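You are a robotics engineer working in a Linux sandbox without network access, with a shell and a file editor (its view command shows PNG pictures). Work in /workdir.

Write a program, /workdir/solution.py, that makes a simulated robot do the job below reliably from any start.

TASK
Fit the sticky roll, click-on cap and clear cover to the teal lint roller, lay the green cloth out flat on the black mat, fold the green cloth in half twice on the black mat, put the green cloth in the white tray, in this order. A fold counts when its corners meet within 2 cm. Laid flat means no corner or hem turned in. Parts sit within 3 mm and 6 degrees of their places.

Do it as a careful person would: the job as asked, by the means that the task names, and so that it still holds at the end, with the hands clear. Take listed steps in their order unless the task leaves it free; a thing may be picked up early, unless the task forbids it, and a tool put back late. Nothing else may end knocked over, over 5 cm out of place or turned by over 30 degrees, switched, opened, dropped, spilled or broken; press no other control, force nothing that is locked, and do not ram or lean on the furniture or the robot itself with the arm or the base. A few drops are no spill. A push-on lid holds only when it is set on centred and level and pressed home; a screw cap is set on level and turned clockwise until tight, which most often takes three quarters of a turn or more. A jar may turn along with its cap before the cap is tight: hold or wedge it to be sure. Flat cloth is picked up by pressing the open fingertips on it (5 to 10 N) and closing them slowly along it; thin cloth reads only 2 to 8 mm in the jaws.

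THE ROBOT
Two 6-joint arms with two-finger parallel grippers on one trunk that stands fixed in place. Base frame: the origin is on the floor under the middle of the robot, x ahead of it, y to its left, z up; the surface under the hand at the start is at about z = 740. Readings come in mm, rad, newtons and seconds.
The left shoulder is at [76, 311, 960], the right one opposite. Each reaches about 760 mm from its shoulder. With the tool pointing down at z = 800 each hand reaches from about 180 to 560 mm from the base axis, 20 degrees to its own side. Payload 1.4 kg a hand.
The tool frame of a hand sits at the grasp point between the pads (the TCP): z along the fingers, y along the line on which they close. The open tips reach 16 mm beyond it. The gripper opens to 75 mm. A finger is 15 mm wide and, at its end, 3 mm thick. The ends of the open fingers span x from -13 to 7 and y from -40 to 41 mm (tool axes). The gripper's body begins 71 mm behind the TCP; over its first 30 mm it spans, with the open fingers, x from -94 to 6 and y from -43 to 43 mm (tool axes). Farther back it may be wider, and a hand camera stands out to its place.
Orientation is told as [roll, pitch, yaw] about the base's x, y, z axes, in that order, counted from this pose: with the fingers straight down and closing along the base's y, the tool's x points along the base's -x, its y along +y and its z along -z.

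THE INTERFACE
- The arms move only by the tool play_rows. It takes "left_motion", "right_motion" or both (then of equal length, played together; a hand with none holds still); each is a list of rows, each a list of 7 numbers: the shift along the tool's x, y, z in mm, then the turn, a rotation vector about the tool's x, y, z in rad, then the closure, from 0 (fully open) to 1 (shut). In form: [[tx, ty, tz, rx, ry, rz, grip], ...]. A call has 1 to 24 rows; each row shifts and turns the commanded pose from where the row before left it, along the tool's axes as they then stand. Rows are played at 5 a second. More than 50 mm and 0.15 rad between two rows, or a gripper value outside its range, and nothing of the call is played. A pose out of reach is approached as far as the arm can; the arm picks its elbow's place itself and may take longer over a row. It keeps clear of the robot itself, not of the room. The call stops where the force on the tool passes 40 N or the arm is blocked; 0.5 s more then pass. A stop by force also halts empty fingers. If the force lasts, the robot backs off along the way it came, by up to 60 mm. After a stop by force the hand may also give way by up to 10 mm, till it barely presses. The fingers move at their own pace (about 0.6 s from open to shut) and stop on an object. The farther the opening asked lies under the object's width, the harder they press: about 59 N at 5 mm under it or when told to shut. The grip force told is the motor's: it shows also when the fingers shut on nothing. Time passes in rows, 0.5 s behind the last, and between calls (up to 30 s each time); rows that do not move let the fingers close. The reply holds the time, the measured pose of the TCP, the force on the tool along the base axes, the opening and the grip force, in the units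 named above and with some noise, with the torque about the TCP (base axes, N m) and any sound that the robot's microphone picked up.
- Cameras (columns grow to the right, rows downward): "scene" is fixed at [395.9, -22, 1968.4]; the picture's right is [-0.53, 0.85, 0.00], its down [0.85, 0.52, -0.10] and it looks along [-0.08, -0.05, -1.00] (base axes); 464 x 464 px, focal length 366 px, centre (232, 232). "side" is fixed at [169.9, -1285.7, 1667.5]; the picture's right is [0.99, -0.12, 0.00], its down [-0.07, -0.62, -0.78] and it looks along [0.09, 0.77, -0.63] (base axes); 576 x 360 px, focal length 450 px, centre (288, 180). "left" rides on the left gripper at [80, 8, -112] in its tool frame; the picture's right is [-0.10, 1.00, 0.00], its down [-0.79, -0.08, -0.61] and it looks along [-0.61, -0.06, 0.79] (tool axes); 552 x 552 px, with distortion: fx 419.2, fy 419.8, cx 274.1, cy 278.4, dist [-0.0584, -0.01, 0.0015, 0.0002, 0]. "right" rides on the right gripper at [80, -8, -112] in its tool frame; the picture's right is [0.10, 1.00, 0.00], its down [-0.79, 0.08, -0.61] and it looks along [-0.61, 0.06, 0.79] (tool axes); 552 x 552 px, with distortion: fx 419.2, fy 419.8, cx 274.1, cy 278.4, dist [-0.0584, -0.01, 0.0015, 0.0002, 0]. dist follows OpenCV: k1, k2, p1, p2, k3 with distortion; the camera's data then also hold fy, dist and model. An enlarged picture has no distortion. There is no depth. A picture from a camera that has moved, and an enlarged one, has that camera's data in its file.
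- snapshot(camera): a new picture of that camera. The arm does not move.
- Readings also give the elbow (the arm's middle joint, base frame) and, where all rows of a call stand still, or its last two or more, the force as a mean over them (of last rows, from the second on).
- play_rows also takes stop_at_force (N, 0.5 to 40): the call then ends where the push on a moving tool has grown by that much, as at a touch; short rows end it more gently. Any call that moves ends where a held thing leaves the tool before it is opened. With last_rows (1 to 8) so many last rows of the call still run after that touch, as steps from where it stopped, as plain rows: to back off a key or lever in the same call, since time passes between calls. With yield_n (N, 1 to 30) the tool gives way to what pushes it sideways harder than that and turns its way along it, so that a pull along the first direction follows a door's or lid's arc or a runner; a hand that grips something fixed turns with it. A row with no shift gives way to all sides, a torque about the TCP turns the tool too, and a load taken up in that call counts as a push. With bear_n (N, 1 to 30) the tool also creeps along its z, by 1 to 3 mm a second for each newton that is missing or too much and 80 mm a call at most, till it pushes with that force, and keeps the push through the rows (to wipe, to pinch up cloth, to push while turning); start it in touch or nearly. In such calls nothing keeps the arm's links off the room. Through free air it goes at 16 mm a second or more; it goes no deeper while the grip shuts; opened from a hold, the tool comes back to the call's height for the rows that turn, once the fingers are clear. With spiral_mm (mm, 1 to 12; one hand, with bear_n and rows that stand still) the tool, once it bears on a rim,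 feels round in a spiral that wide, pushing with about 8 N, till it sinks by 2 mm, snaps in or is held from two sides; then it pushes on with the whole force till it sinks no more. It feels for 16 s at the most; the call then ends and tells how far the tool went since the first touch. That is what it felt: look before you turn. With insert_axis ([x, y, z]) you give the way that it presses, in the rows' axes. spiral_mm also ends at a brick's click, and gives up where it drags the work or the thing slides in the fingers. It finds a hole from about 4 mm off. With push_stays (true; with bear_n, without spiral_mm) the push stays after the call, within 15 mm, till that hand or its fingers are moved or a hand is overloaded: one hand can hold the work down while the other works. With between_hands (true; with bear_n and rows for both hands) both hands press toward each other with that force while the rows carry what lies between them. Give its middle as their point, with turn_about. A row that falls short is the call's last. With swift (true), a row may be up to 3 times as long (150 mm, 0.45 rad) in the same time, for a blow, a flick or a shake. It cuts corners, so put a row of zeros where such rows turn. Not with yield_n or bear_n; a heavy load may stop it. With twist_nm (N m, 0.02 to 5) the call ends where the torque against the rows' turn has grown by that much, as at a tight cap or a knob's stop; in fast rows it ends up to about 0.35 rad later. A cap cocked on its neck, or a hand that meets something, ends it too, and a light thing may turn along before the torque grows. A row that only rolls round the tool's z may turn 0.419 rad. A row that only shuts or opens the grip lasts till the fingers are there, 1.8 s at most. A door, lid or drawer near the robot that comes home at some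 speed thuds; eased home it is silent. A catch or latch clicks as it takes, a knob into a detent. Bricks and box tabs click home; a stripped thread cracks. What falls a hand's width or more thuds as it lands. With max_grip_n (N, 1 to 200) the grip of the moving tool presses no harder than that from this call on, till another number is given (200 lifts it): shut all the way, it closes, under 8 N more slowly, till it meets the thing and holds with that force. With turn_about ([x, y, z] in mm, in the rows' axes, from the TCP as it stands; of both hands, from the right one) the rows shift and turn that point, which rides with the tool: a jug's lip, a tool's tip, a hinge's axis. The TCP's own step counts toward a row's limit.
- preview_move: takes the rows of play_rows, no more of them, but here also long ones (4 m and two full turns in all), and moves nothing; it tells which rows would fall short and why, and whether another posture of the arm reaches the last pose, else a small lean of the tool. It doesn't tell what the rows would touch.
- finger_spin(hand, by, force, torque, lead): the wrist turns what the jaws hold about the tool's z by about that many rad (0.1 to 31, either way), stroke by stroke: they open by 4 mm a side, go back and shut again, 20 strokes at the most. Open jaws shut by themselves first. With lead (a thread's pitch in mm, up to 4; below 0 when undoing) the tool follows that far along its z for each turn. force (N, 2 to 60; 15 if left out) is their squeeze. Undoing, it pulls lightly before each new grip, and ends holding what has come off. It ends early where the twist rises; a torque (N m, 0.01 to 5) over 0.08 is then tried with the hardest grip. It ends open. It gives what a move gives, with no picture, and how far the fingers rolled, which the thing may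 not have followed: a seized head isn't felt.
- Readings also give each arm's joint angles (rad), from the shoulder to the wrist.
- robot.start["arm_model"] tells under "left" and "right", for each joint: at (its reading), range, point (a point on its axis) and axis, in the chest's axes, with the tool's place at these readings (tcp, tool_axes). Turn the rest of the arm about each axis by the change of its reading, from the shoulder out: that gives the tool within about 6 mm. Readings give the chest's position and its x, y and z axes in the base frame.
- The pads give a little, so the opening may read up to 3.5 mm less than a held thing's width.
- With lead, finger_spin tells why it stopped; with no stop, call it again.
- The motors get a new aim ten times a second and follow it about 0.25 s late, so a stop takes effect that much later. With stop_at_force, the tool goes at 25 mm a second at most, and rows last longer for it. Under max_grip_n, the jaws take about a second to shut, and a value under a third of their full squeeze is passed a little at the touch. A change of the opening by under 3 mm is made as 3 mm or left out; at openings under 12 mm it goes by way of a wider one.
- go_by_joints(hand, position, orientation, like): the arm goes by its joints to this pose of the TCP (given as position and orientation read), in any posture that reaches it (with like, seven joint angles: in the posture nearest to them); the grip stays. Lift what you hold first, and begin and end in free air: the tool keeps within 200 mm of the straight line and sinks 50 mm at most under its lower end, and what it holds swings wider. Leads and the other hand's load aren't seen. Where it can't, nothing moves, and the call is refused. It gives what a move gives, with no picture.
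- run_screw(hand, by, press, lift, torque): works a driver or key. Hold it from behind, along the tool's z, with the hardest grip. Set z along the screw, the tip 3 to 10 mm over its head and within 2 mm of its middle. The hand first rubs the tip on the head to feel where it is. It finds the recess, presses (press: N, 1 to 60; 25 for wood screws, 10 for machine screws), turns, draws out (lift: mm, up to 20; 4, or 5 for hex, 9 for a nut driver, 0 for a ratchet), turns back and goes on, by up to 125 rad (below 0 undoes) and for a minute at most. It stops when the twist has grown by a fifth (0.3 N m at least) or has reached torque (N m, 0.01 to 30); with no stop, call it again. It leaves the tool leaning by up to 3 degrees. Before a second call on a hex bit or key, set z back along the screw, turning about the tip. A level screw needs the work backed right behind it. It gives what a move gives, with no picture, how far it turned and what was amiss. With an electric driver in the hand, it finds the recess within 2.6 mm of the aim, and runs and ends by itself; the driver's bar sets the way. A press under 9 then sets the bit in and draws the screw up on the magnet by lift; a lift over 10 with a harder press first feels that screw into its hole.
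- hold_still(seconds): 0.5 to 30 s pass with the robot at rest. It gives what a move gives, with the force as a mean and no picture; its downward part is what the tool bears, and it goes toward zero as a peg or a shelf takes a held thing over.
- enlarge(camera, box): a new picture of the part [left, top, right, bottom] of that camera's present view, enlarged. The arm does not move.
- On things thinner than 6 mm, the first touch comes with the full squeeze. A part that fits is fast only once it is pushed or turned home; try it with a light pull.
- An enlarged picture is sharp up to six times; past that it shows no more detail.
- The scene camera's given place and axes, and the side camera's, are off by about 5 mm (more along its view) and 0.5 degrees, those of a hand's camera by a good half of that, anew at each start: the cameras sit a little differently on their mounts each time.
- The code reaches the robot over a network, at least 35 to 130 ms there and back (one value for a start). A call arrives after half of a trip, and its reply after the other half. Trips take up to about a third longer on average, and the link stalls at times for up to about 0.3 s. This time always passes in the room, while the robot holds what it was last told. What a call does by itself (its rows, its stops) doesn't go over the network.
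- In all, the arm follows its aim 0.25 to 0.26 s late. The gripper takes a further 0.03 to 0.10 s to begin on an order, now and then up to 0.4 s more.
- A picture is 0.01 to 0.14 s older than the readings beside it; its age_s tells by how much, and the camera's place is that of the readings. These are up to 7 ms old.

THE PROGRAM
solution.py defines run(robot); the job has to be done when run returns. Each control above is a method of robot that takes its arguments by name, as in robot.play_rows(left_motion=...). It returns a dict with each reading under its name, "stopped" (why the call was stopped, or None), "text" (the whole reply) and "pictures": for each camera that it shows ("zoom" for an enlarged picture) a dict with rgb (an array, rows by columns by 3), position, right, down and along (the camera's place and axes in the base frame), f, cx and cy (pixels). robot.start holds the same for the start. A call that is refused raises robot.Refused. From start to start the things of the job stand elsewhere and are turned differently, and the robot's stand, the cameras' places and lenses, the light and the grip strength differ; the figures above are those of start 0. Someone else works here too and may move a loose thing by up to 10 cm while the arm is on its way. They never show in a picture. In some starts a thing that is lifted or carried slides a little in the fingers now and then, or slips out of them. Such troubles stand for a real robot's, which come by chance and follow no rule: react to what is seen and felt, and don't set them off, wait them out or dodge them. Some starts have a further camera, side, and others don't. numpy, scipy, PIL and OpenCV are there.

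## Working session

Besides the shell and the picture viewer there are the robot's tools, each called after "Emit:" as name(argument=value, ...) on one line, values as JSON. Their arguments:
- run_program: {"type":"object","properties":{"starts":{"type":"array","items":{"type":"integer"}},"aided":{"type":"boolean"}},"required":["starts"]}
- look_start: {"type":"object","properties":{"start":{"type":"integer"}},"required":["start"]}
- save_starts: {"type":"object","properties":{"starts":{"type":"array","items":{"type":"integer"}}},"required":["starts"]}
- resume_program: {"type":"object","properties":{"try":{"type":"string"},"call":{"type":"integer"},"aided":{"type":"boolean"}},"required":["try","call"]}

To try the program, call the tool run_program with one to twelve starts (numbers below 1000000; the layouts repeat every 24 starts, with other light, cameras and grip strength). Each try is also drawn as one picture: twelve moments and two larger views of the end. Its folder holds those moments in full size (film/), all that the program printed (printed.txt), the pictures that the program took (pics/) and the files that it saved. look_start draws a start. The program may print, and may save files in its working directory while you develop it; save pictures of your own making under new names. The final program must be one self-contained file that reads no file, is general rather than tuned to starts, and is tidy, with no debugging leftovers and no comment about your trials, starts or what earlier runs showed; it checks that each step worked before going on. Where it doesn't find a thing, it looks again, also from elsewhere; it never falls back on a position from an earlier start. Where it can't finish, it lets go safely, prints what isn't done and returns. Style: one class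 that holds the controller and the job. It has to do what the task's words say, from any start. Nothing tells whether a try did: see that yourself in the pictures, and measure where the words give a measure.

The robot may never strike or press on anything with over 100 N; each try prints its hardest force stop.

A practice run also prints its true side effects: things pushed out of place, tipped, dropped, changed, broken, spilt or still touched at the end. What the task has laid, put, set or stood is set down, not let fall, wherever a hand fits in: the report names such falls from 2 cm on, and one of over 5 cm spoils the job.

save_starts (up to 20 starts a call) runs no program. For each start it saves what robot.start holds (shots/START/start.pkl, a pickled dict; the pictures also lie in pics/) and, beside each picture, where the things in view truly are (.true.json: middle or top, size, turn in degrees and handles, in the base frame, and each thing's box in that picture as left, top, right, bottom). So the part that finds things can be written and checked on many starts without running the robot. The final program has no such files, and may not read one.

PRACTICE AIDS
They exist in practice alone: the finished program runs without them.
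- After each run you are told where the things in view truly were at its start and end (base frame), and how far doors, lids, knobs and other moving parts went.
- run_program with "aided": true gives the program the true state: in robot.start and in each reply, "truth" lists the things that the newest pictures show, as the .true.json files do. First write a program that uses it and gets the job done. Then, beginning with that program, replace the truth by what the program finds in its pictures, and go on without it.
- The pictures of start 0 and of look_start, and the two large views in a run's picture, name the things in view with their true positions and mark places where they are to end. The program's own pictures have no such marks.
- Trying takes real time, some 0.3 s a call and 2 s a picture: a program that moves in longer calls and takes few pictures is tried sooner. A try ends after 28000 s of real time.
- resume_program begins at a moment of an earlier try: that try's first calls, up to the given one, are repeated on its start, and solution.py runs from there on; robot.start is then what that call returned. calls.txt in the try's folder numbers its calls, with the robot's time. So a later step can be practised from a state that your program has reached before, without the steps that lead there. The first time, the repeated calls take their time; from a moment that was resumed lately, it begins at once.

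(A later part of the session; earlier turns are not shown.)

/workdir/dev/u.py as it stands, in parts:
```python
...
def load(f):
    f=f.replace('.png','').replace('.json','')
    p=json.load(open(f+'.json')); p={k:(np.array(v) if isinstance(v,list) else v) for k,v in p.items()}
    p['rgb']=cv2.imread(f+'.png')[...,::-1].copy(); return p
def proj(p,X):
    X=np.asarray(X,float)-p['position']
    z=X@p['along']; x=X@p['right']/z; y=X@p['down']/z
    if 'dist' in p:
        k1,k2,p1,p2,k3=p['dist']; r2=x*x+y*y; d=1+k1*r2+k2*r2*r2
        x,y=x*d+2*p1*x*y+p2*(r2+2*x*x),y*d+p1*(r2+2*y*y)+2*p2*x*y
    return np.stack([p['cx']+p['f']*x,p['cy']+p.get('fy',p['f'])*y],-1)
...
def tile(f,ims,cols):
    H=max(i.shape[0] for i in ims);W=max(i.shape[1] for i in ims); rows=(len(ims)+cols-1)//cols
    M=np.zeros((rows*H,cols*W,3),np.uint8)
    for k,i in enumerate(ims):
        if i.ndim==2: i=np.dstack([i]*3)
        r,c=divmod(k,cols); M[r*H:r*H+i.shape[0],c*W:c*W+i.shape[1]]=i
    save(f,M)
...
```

View /workdir/dev/t.png

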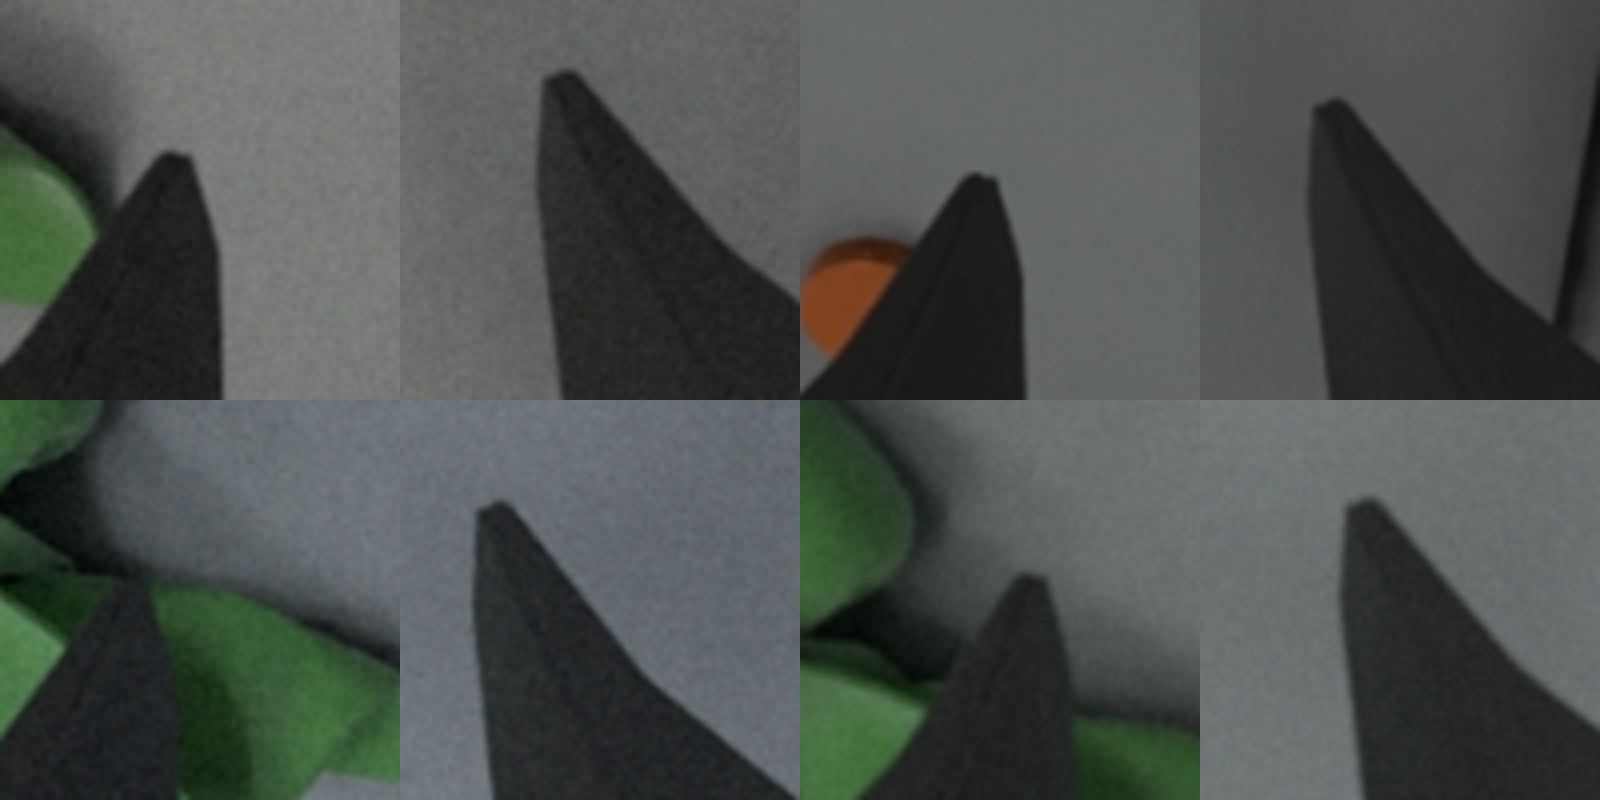

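```bash
cd /workdir; mkdir -p src; cat > src/a_head.py <<'E'
"""Assembles a lint roller, then spreads, folds and stows a cloth with two soft arms.

Lengths are in mm, angles in rad, poses are 4 x 4 matrices in the base frame.
"""
import cv2
import numpy as np
from scipy import ndimage, optimize
from scipy.spatial.transform import Rotation

deg = np.radians
UP = np.array([0.0, 0.0, 1.0])
HANDS = ("left", "right")
SIDE = {"left": 1.0, "right": -1.0}

# The arms. Joint order: base, shoulder, elbow, wrist pitch, wrist yaw, roll.
TOOL_DOWN = np.diag([-1.0, 1.0, -1.0])
TOOL_AHEAD = np.array([[0.0, 0.0, 1.0], [0.0, 1.0, 0.0], [-1.0, 0.0, 0.0]])
LINKS = np.array([[20.0, 0, 0], [0, 0, 264.0], [245.0, 0, 60.0], [74.0, 0, 0]])
WRIST_TO_TCP = np.array([44.0, 0.0, 166.3])
JOINT_LOW = np.array([-2.4, -1.4, -1.10, -1.47, -1.45, -1.98])
JOINT_HIGH = np.array([2.4, 2.0, 1.40, 1.47, 1.45, 1.98])
STIFFNESS = np.array([75e3, 75e3, 75e3, 17e3, 17e3, 17e3])  # N mm per rad
FRICTION_LAG = deg([0.25, 0.72, 0.42, 0.35, 0.30, 0.32])
GEAR_PLAY = deg([0.15, 0.0, 0.0, 0.0, 0.07, 0.15])
OPENING = 75.0
TIP = 16.0

# Outline of one finger as its camera sees it: x, distance outward from the pad, z.
FINGER_OUTER = np.array([[3.5, 2.0, 15.5], [6.0, 6.0, -5.0], [6.0, 22.0, -52.0]])
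FINGER_INNER = np.array([[0.0, 0.0, 16.0], [-11.0, 0.0, 8.0], [-70.0, 0.0, -45.0]])

TABLE = 740.0
MAT_SIZE = np.array([440.0, 490.0])


class Trouble(Exception):
    """A step of the job could not be done."""


# ---------------------------------------------------------------- geometry

def unit(vectors):
    vectors = np.asarray(vectors, float)
    return vectors / np.maximum(np.linalg.norm(vectors, axis=-1, keepdims=True), 1e-9)


def turn(axis, angle):
    """Rotation matrices about the x, y or z axis (0, 1, 2)."""
    angle = np.asarray(angle, float)
    i, j = (axis + 1) % 3, (axis + 2) % 3
    matrix = np.zeros(angle.shape + (3, 3))
    matrix[..., axis, axis] = 1.0
    matrix[..., i, i] = matrix[..., j, j] = np.cos(angle)
    matrix[..., j, i] = np.sin(angle)
    matrix[..., i, j] = -np.sin(angle)
    return matrix


def make_pose(position, rotation):
    position, rotation = np.asarray(position, float), np.asarray(rotation, float)
    pose = np.zeros(np.broadcast_shapes(position.shape[:-1], rotation.shape[:-2]) + (4, 4))
    pose[..., :3, :3], pose[..., :3, 3], pose[..., 3, 3] = rotation, position, 1.0
    return pose


def small_pose(shift_and_turn):
    return make_pose(shift_and_turn[:3], Rotation.from_rotvec(shift_and_turn[3:]).as_matrix())


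def tool_pose(position, yaw, tilt, roll=0.0):
    """The tool at a point, its fingers leaning by `tilt` from straight down toward `yaw`."""
    return make_pose(position, turn(2, yaw) @ turn(1, -np.asarray(tilt)) @ turn(0, roll) @ TOOL_DOWN)


def shifted(pose, shift):
    return make_pose(pose[..., :3, 3] + shift, pose[..., :3, :3])


def transform(pose, points):
    return np.asarray(points, float) @ np.swapaxes(pose[..., :3, :3], -1, -2) + pose[..., None, :3, 3]


def rotation_between(start, end):
    """The rotation vector from one pose to another, in the axes of the first."""
    return Rotation.from_matrix(start[:3, :3].T @ end[:3, :3]).as_rotvec()


def blend(start, end, fractions):
    """Poses on the straight way between two poses."""
    fractions = np.asarray(fractions, float)[:, None]
    turns = Rotation.from_rotvec(fractions * rotation_between(start, end)).as_matrix()
    return make_pose(start[:3, 3] + fractions * (end[:3, 3] - start[:3, 3]), start[:3, :3] @ turns)


def along_polyline(corners, fractions):
    """Points at given fractions of each side of an open polyline, with the sides' directions."""
    sides = np.diff(corners, axis=0)
    points = corners[:-1, None] + np.asarray(fractions)[None, :, None] * sides[:, None]
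    return points.reshape(-1, corners.shape[1]), np.repeat(unit(sides), len(fractions), axis=0)


# ---------------------------------------------------------------- kinematics

def arm_base(hand):
    return np.array([60.0, 300.0 * SIDE[hand], 960.0])


def arm_chain(hand, joints):
    """Tool pose, the places of base, shoulder, elbow, wrist pitch and wrist, and the joint axes."""
    joints = np.asarray(joints, float)
    swing = turn(2, joints[..., 0])
    pitches = np.cumsum(joints[..., 1:4], axis=-1)
    frames = [swing] + [swing @ turn(1, pitches[..., i]) for i in range(3)]
    places = [np.broadcast_to(arm_base(hand), joints.shape[:-1] + (3,))]
    for frame, link in zip(frames, LINKS):
        places.append(places[-1] + frame @ link)
    rotation = frames[3] @ turn(2, joints[..., 4]) @ turn(0, joints[..., 5]) @ TOOL_AHEAD
    axes = [swing[..., 2]] + [swing[..., 1]] * 3 + [frames[3][..., 2], rotation[..., 2]]
    pose = make_pose(places[4] + rotation @ WRIST_TO_TCP, rotation)
    return pose, np.stack(places, axis=-2), np.stack(axes, axis=-2)


def forward(hand, joints):
    return arm_chain(hand, joints)[0]


def inverse(hand, pose):
    """Joint angles for tool poses; a pose out of reach gives a stretched elbow."""
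    rotation = pose[..., :3, :3]
    wrist = pose[..., :3, 3] - rotation @ WRIST_TO_TCP - arm_base(hand)
    swing = np.arctan2(wrist[..., 1], wrist[..., 0])
    local = turn(2, -swing) @ rotation @ TOOL_AHEAD.T
    pitch = np.arctan2(-local[..., 2, 0], local[..., 0, 0])
    yaw = np.arcsin(np.clip(local[..., 1, 0], -1, 1))
    roll = np.arctan2(-local[..., 1, 2], local[..., 1, 1])
    out = np.hypot(wrist[..., 0], wrist[..., 1]) - LINKS[0, 0] - LINKS[3, 0] * np.cos(pitch)
    high = wrist[..., 2] + LINKS[3, 0] * np.sin(pitch)
    upper, fore = np.linalg.norm(LINKS[1:3], axis=1)
    bend = np.arccos(np.clip((out ** 2 + high ** 2 - upper ** 2 - fore ** 2) / (2 * upper * fore), -1, 1))
    shoulder = np.arctan2(out, high) - np.arctan2(fore * np.sin(bend), upper + fore * np.cos(bend))
    elbow = bend - np.arctan2(LINKS[2, 0], LINKS[2, 2])
    return np.stack([swing, shoulder, elbow, pitch - shoulder - elbow, yaw, roll], axis=-1)


def jacobian(hand, joints):
    """Shift of the TCP for each radian of each joint, one row a joint."""
    pose, places, axes = arm_chain(hand, joints)
    return np.cross(axes, pose[..., None, :3, 3] - places[..., [0, 1, 2, 3, 4, 4], :])


def joint_errors(hand, joints, model):
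    """True minus read joint angles: six fixed offsets, and sag of three joints by their lever."""
    pose, places, _ = arm_chain(hand, joints)
    swing = joints[..., :1]
    outward = np.concatenate([np.cos(swing), np.sin(swing)], axis=-1)
    weight = (places[..., 4, :2] + pose[..., :2, 3]) / 2
    levers = np.sum((weight[..., None, :] - places[..., 1:4, :2]) * outward[..., None, :], axis=-1)
    errors = np.zeros(joints.shape) + model[:6]
    errors[..., 1:4] += model[6:9] * levers / 400.0
    return errors


def hand_spheres(width):
    """The gripper with its camera as spheres (x, y, z, radius) in the tool frame."""
    spheres = [(80, 0, -114, 22), (55, 0, -117, 11), (30, 0, -119, 9), (5, 0, -121, 9),
               (-44, 0, -115, 35), (-44, 0, -150, 35), (-44, 0, -185, 35), (-86, 0, -105, 18)]
    spheres += [(x, y, -86, 15) for x in (-8, -35, -62, -82) for y in (-31, 0, 31)]
    for z, thick, xs in ((12, 4, (2, -4)), (0, 8, (2, -12)), (-15, 12, (0, -16, -30)),
                         (-32, 18, (-3, -25, -48)), (-50, 24, (-6, -30, -55, -80)),
                         (-68, 26, (-7, -35, -62, -82))):
        spheres += [(x, side * (width + thick) / 2, z, thick / 2) for x in xs for side in (-1, 1)]
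    return np.array(spheres, float)


def arm_spheres(hand, joints, in_hand):
    """Centres and radii of spheres that cover the arm and those given in the tool frame."""
    pose, places, axes = arm_chain(hand, joints)
    shoulder, elbow, pitch, wrist = (places[..., i, :] for i in range(1, 5))
    links = [(wrist + 62 * axes[..., 4, :], 42), (pitch, 42), (elbow, 52)]
    links += [(elbow + (pitch - elbow) * t, 42) for t in (0.2, 0.4, 0.6, 0.8)]
    links += [(shoulder + (elbow - shoulder) * t, 40) for t in (0.4, 0.7)]
    centres = np.concatenate([transform(pose, in_hand[:, :3]),
                              np.stack([centre for centre, _ in links], axis=-2)], axis=-2)
    return centres, np.concatenate([in_hand[:, 3], [radius for _, radius in links]])


# ---------------------------------------------------------------- pictures

def camera_pose(picture):
    axes = np.column_stack([picture["right"], picture["down"], picture["along"]])
    return make_pose(picture["position"], Rotation.from_matrix(axes).as_matrix())


def project(view, points, pose=None):
    """Pixel places of points; those behind the camera come out far off the picture."""
    pose = view["pose"] if pose is None else pose
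    local = (np.asarray(points, float) - pose[:3, 3]) @ pose[:3, :3]
    depth = local[..., 2:]
    return np.where(depth > 5.0, view["f"] * local[..., :2] / np.maximum(depth, 5.0) + view["centre"], -1e4)


def rays(view, pixels):
    flat = (np.asarray(pixels, float) - view["centre"]) / view["f"]
    return unit(np.concatenate([flat, np.ones(flat.shape[:-1] + (1,))], axis=-1) @ view["pose"][:3, :3].T)


def at_height(view, pixels, z):
    """The points at height z that are seen at these pixels."""
    origin, directions = view["pose"][:3, 3], rays(view, pixels)
    return origin + directions * (np.asarray(z)[..., None] - origin[2]) / np.minimum(directions[..., 2:], -1e-3)


def sample(image, pixels, outside=np.nan):
    return ndimage.map_coordinates(image, [pixels[..., 1] - 0.5, pixels[..., 0] - 0.5], order=1, cval=outside)


def brightness(view, blur=1.0):
    return ndimage.gaussian_filter(np.log(view["rgb"].astype(np.float32).mean(axis=2) + 8.0), blur)


def plan_image(view, low, high, z, step):
    """The picture drawn on the level plane at height z; rows run along x, columns along y."""
    xs, ys = np.arange(low[0], high[0], step), np.arange(low[1], high[1], step)
    grid = np.stack(np.broadcast_arrays(xs[:, None], ys[None, :], z), axis=-1)
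    pixels = (project(view, grid) - 0.5).astype(np.float32)
    return cv2.remap(view["rgb"], pixels[..., 0], pixels[..., 1], cv2.INTER_LINEAR)


def outward_normals(view, points, tangents, outward):
    """Pixel places of outline points, and the outline's outward normals in the picture."""
    pixels = project(view, points)
    along = unit(project(view, points + 0.2 * tangents) - pixels)
    normals = np.column_stack([-along[:, 1], along[:, 0]])
    facing = np.sum((project(view, points + 0.2 * outward) - pixels) * normals, axis=1)
    return pixels, normals * np.where(facing < 0, -1.0, 1.0)[:, None]


def rising_edges(image, pixels, normals, reach, least):
    """For each pixel, the first rise of `image` along its normal: (places, which were found)."""
    steps = np.arange(-reach, reach + 0.25, 0.5)
    profile = sample(image, pixels[:, None] + steps[None, :, None] * normals[:, None])
    rise = np.nan_to_num(profile[:, 4:] - profile[:, :-4], nan=-1.0)
    columns, rows = np.arange(rise.shape[1]), np.arange(len(rise))
    first = (rise > least).argmax(axis=1)[:, None]
    peak = np.where((columns >= first) & (columns < first + 10), rise, -1.0).argmax(axis=1)
    inner = np.clip(peak, 1, len(columns) - 2)
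    before, top, after = (rise[rows, inner + k] for k in (-1, 0, 1))
    found = (top > least) & (peak == inner) & (before > 0) & (after > 0)
    fine = np.clip((before - after) / (2 * np.minimum(before - 2 * top + after, -1e-6)), -1, 1)
    return pixels + (steps[inner + 2] + 0.5 * fine)[:, None] * normals, found


def finger_outline(width):
    """Points on the outline of both fingers in the tool frame, with tangents and outward ways."""
    parts = []
    for side in (-1.0, 1.0):
        for line, outward in ((FINGER_OUTER, 1.0), (FINGER_INNER, -1.0)):
            corners = (line + [0, width / 2, 0]) * [1, side, 1]
            points, tangents = along_polyline(corners, np.linspace(0.15, 0.7, 6))
            parts.append((points, tangents, np.tile([0, side * outward, 0], (len(points), 1))))
    return [np.concatenate(column) for column in zip(*parts)]


def mat_outline(mat, count=40):
    """Points on the edge of a mat given as (x, y, yaw), with tangents and outward ways."""
    square = np.array([[-1, -1, 0], [1, -1, 0], [1, 1, 0], [-1, 1, 0], [-1, -1, 0]]) * np.append(MAT_SIZE / 2, 0)
    corners = square @ turn(2, mat[2]).T + [mat[0], mat[1], TABLE]
    points, tangents = along_polyline(corners, np.linspace(0.02, 0.98, count))
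    return points, tangents, np.cross(tangents, UP)


E
cat > dev/fing.py <<'E'
import sys; sys.path.insert(0,'src')
from a_head import *
import a_head as H, pickle
from u import tile
np.set_printoptions(precision=2,suppress=True,linewidth=170)
V=[]
for s in range(24):
    d=pickle.load(open(f'shots/{s}/start.pkl','rb'))
    for h in HANDS:
        p=d['pictures'][h]; T=make_pose(d[h+'_position'],Rotation.from_euler('xyz',d[h+'_orientation']).as_matrix()@TOOL_DOWN)
        if s==0: print(inverse(h,T),d[h+'_joint angles'],np.abs(forward(h,inverse(h,T))-T).max())
        Km=np.array([[p['f'],0,p['cx']-.5],[0,p['fy'],p['cy']-.5],[0,0,1]]); K2=np.array([[400,0,275.5],[0,400,275.5],[0,0,1]])
        v=dict(rgb=cv2.undistort(p['rgb'],Km,np.array(p['dist']),None,K2),f=400.,centre=np.array([276.,276]),m0=np.linalg.inv(T)@camera_pose(p),h=h,x=np.zeros(6))
        v['g']=brightness(v); v['pose']=v['m0']; V.append(v)
sig=np.r_[2.5,2.5,2.5,deg([.3,.3,.3])]
for it,reach in enumerate([16,12,8,5,4,3]):
    for v in V:
        P,T,O=finger_outline(74.9); px,n=outward_normals(v,P,T,O); o,ok=rising_edges(v['g'],px,n,reach,0.12); v['obs']=(o,n,ok)
    def resv(v,x,P):
        o,n,ok=v['obs']; return ((project(v,P,v['m0']@small_pose(x))-o)*n).sum(1)[ok]
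    for k in range(3):
        P=finger_outline(74.9)[0]
        for v in V:
            v['x']=optimize.least_squares(lambda x:np.r_[resv(v,x*sig,P),x],v['x']/sig,loss='soft_l1').x*sig
        G=[v for v in V if v['obs'][2].sum()>30]
        for h in HANDS:
            m=np.mean([v['x'] for v in G if v['h']==h],0) if any(v['h']==h for v in G) else 0
            for v in V:
                if v['h']==h: v['x']=v['x']-m
        y0=np.r_[H.FINGER_OUTER[:,1],H.FINGER_INNER[:,0]]
        def setp(y): H.FINGER_OUTER[:,1]=y[:3]; H.FINGER_INNER[:,0]=y[3:6]
        def f(y): setp(y); P=finger_outline(74.9)[0]; return np.concatenate([resv(v,v['x'],P) for v in G])
        setp(optimize.least_squares(f,y0,loss='soft_l1').x)
    for v in V: v['pose']=v['m0']@small_pose(v['x'])
    r=f(np.r_[H.FINGER_OUTER[:,1],H.FINGER_INNER[:,0]]); print(len(G),np.median(abs(r)),np.percentile(abs(r),90),H.FINGER_OUTER[:,1],H.FINGER_INNER[:,0])
print(np.std([v['x'] for v in G],0),[ (v['h'][0],int(v['obs'][2].sum())) for v in V])
ims=[]
for v in V[:4]:
    im=cv2.resize(v['rgb'][180:400],None,fx=1.7,fy=1.7)
    for q,ok in zip(project(v,finger_outline(74.9)[0]),v['obs'][2]): cv2.circle(im,(int(q[0]*1.7),int((q[1]-180)*1.7)),1,(0,255,0) if ok else (255,0,0),-1)
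    ims.append(im)
tile('dev/t.png',ims,2)
E
time python3 dev/fing.py
```

```text
[0.6  0.08 0.1  1.39 0.01 0.6 ] [-0.602, 0.086, 0.0, 1.667, 1.388, 1.583, -0.599] 1.1368683772161603e-13
[ 0.71  0.18 -0.1   1.49  0.01  0.7 ] [0.71, 0.18, 0.0, 1.466, 1.487, 1.564, 0.705] 1.1368683772161603e-13
48 1.2952117347830345 3.3467515332222044 [ 5.69  5.42 23.68] [  0.44 -11.95 -41.09]
48 1.10872427585043 3.244340491905663 [ 5.43  5.48 23.66] [  0.28 -11.92 -45.62]
48 1.0743772420357716 3.222939076935847 [ 5.44  5.46 23.68] [  0.23 -11.87 -46.  ]
48 1.0334760566967316 3.04298587783039 [ 5.61  5.37 23.75] [  0.69 -11.84 -46.  ]
33 0.5707546407206486 1.4289490735158041 [ 5.42  5.19 23.64] [ -0.31 -12.28 -46.68]
47 0.9847421236249352 2.798506575339589 [ 5.6   5.57 23.74] [  0.27 -11.52 -46.73]
[1.63 1.66 3.07 0.   0.   0.  ] [('l', 45), ('r', 32), ('l', 44), ('r', 39), ('l', 39), ('r', 39), ('l', 40), ('r', 42), ('l', 42), ('r', 35), ('l', 45), ('r', 37), ('l', 38), ('r', 39), ('l', 36), ('r', 28), ('l', 46), ('r', 32), ('l', 46), ('r', 42), ('l', 44), ('r', 34), ('l', 37), ('r', 35), ('l', 45), ('r', 35), ('l', 43), ('r', 38), ('l', 46), ('r', 35), ('l', 45), ('r', 40), ('l', 45), ('r', 32), ('l', 39), ('r', 35), ('l', 40), ('r', 34), ('l', 47), ('r', 39), ('l', 47), ('r', 40), ('l', 47), ('r', 40), ('l', 35), ('r', 34), ('l', 42), ('r', 37)]
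real	0m9.034s
user	0m10.625s
sys	0m0.668s
```

View /workdir/dev/t.png

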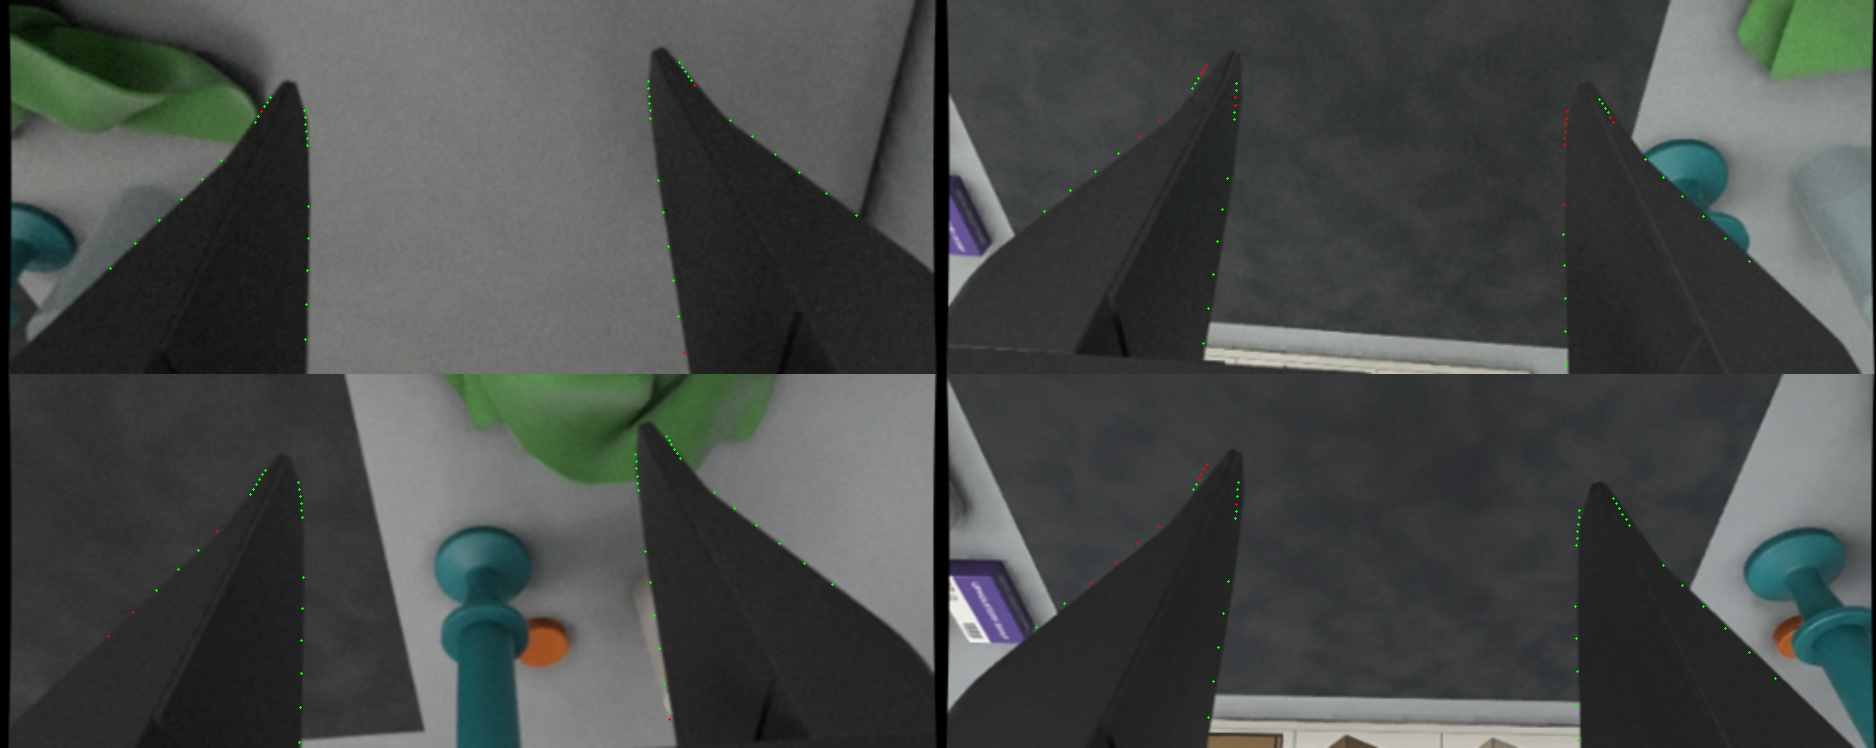

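```bash
cd /workdir; python3 - <<'E'
s=open('src/a_head.py').read()
a=s.index('# Outline of one finger'); b=s.index('TABLE = ')
s=s[:a]+'''# Straight pieces of a finger's outline as its camera sees it: two ends and the way outward,
# each as (x, distance from the pad's face, z).
FINGER_EDGES = np.array([
    [[3.0, 0.4, 16.0], [3.0, 1.2, 16.0], [1, 0, 1]],
    [[4.0, 2.5, 12.0], [5.0, 7.0, -8.0], [0, 1, 0]],
    [[6.0, 9.0, -19.0], [6.0, 18.0, -42.0], [0, 1, 0]],
    [[-2.0, 0.0, 14.5], [-7.0, 0.0, 11.0], [0, -1, 0]],
    [[-16.0, 0.0, 1.0], [-38.0, 0.0, -32.0], [0, -1, 0]]])

'''+s[b:]
a=s.index('def finger_outline'); b=s.index('def mat_outline')
s=s[:a]+'''def finger_outline(width):
    """Points on the outline of both fingers in the tool frame, with tangents and outward ways."""
    parts = []
    for mirror in ([1, -1, 1], [1, 1, 1]):
        for edge in FINGER_EDGES:
            points, tangents = along_polyline((edge[:2] + [0, width / 2, 0]) * mirror, np.linspace(0, 1, 4))
            parts.append((points, tangents, np.tile(edge[2] * mirror, (len(points), 1))))
    return [np.concatenate(column) for column in zip(*parts)]


'''+s[b:]
s=s.replace('''def rising_edges(image, pixels, normals, reach, least):
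    """For each pixel, the first rise of `image` along its normal: (places, which were found)."""''','''def rising_edges(image, pixels, normals, reach, least, share=0.0):
    """The first rise of `image` along each normal that has a share of the steepest one there.

    Returns the places of the rises and which of them were found.
    """''')
s=s.replace("first = (rise > least).argmax(axis=1)[:, None]","first = (rise > np.maximum(least, share * rise.max(axis=1, keepdims=True))).argmax(axis=1)[:, None]")
open('src/a_head.py','w').write(s)
s=open('dev/fing.py').read()
s=s.replace("rising_edges(v['g'],px,n,reach,0.12)","rising_edges(v['g'],px,n,reach,0.2,0.8)")
s=s.replace("y0=np.r_[H.FINGER_OUTER[:,1],H.FINGER_INNER[:,0]]","F=H.FINGER_EDGES; y0=np.r_[F[0,0,0],F[1:3,:2,1].ravel(),F[3:,:2,0].ravel()]")
s=s.replace("def setp(y): H.FINGER_OUTER[:,1]=y[:3]; H.FINGER_INNER[:,0]=y[3:6]","def setp(y): F[0,:2,0]=y[0]; F[1:3,:2,1]=y[1:5].reshape(2,2); F[3:,:2,0]=y[5:].reshape(2,2)")
s=s.replace("r=f(np.r_[H.FINGER_OUTER[:,1],H.FINGER_INNER[:,0]]); print(len(G),np.median(abs(r)),np.percentile(abs(r),90),H.FINGER_OUTER[:,1],H.FINGER_INNER[:,0])","r=f(np.r_[F[0,0,0],F[1:3,:2,1].ravel(),F[3:,:2,0].ravel()]); print(len(G),np.median(abs(r)),np.percentile(abs(r),90),F[:,:2].ravel())")
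s=s.replace(".sum()>30",".sum()>24").replace("[16,12,8,5,4,3]","[14,10,8,5,4,4]").replace("print(np.std([v['x'] for v in G],0),[ (v['h'][0],int(v['obs'][2].sum())) for v in V])","print(np.std([v['x']/sig for v in G],0),[int(v['obs'][2].sum()) for v in V])")
open('dev/fing.py','w').write(s)
E
time python3 dev/fing.py
```

```text
[0.6  0.08 0.1  1.39 0.01 0.6 ] [-0.602, 0.086, 0.0, 1.667, 1.388, 1.583, -0.599] 1.1368683772161603e-13
[ 0.71  0.18 -0.1   1.49  0.01  0.7 ] [0.71, 0.18, 0.0, 1.466, 1.487, 1.564, 0.705] 1.1368683772161603e-13
22 0.6311250972898602 1.630617569479259 [  4.29   0.4   16.     4.29   1.2   16.     4.     4.42  12.     5.     7.02  -8.     6.     9.65 -19.     6.    19.3  -42.    -3.17   0.    14.5   -9.85   0.    11.
 -17.05   0.     1.   -38.25   0.   -32.  ]
25 0.43312131213210403 1.8855742335155723 [  4.5    0.4   16.     4.5    1.2   16.     4.     4.56  12.     5.     7.25  -8.     6.     9.89 -19.     6.    19.57 -42.    -3.8    0.    14.5   -7.78   0.    11.
 -16.71   0.     1.   -37.88   0.   -32.  ]
23 0.5656580044816689 2.6736469170839987 [  4.53   0.4   16.     4.53   1.2   16.     4.     4.52  12.     5.     7.22  -8.     6.     9.86 -19.     6.    19.62 -42.    -3.83   0.    14.5   -7.95   0.    11.
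 -16.34   0.     1.   -37.44   0.   -32.  ]
21 0.48793267147382224 2.0436959300763395 [  4.52   0.4   16.     4.52   1.2   16.     4.     4.46  12.     5.     7.17  -8.     6.     9.86 -19.     6.    19.56 -42.    -3.98   0.    14.5   -8.52   0.    11.
 -16.38   0.     1.   -37.43   0.   -32.  ]
18 0.3322004834833556 1.5025146081736722 [  4.51   0.4   16.     4.51   1.2   16.     4.     4.72  12.     5.     7.41  -8.     6.    10.13 -19.     6.    19.81 -42.    -2.92   0.    14.5   -6.71   0.    11.
 -15.89   0.     1.   -37.16   0.   -32.  ]
15 0.21765840170476108 0.7343882049734454 [  4.61   0.4   16.     4.61   1.2   16.     4.     4.99  12.     5.     7.7   -8.     6.    10.38 -19.     6.    20.03 -42.    -1.55   0.    14.5   -6.84   0.    11.
 -15.5    0.     1.   -36.97   0.   -32.  ]
[0.82 0.48 1.43 0.47 0.28 0.39] [37, 1, 21, 3, 24, 5, 23, 7, 30, 3, 39, 7, 30, 7, 24, 3, 38, 7, 25, 7, 25, 7, 24, 2, 22, 7, 36, 7, 39, 5, 24, 5, 38, 2, 26, 7, 21, 7, 40, 3, 31, 4, 35, 7, 21, 5, 34, 6]
real	0m8.781s
user	0m8.734s
sys	0m0.424s
```

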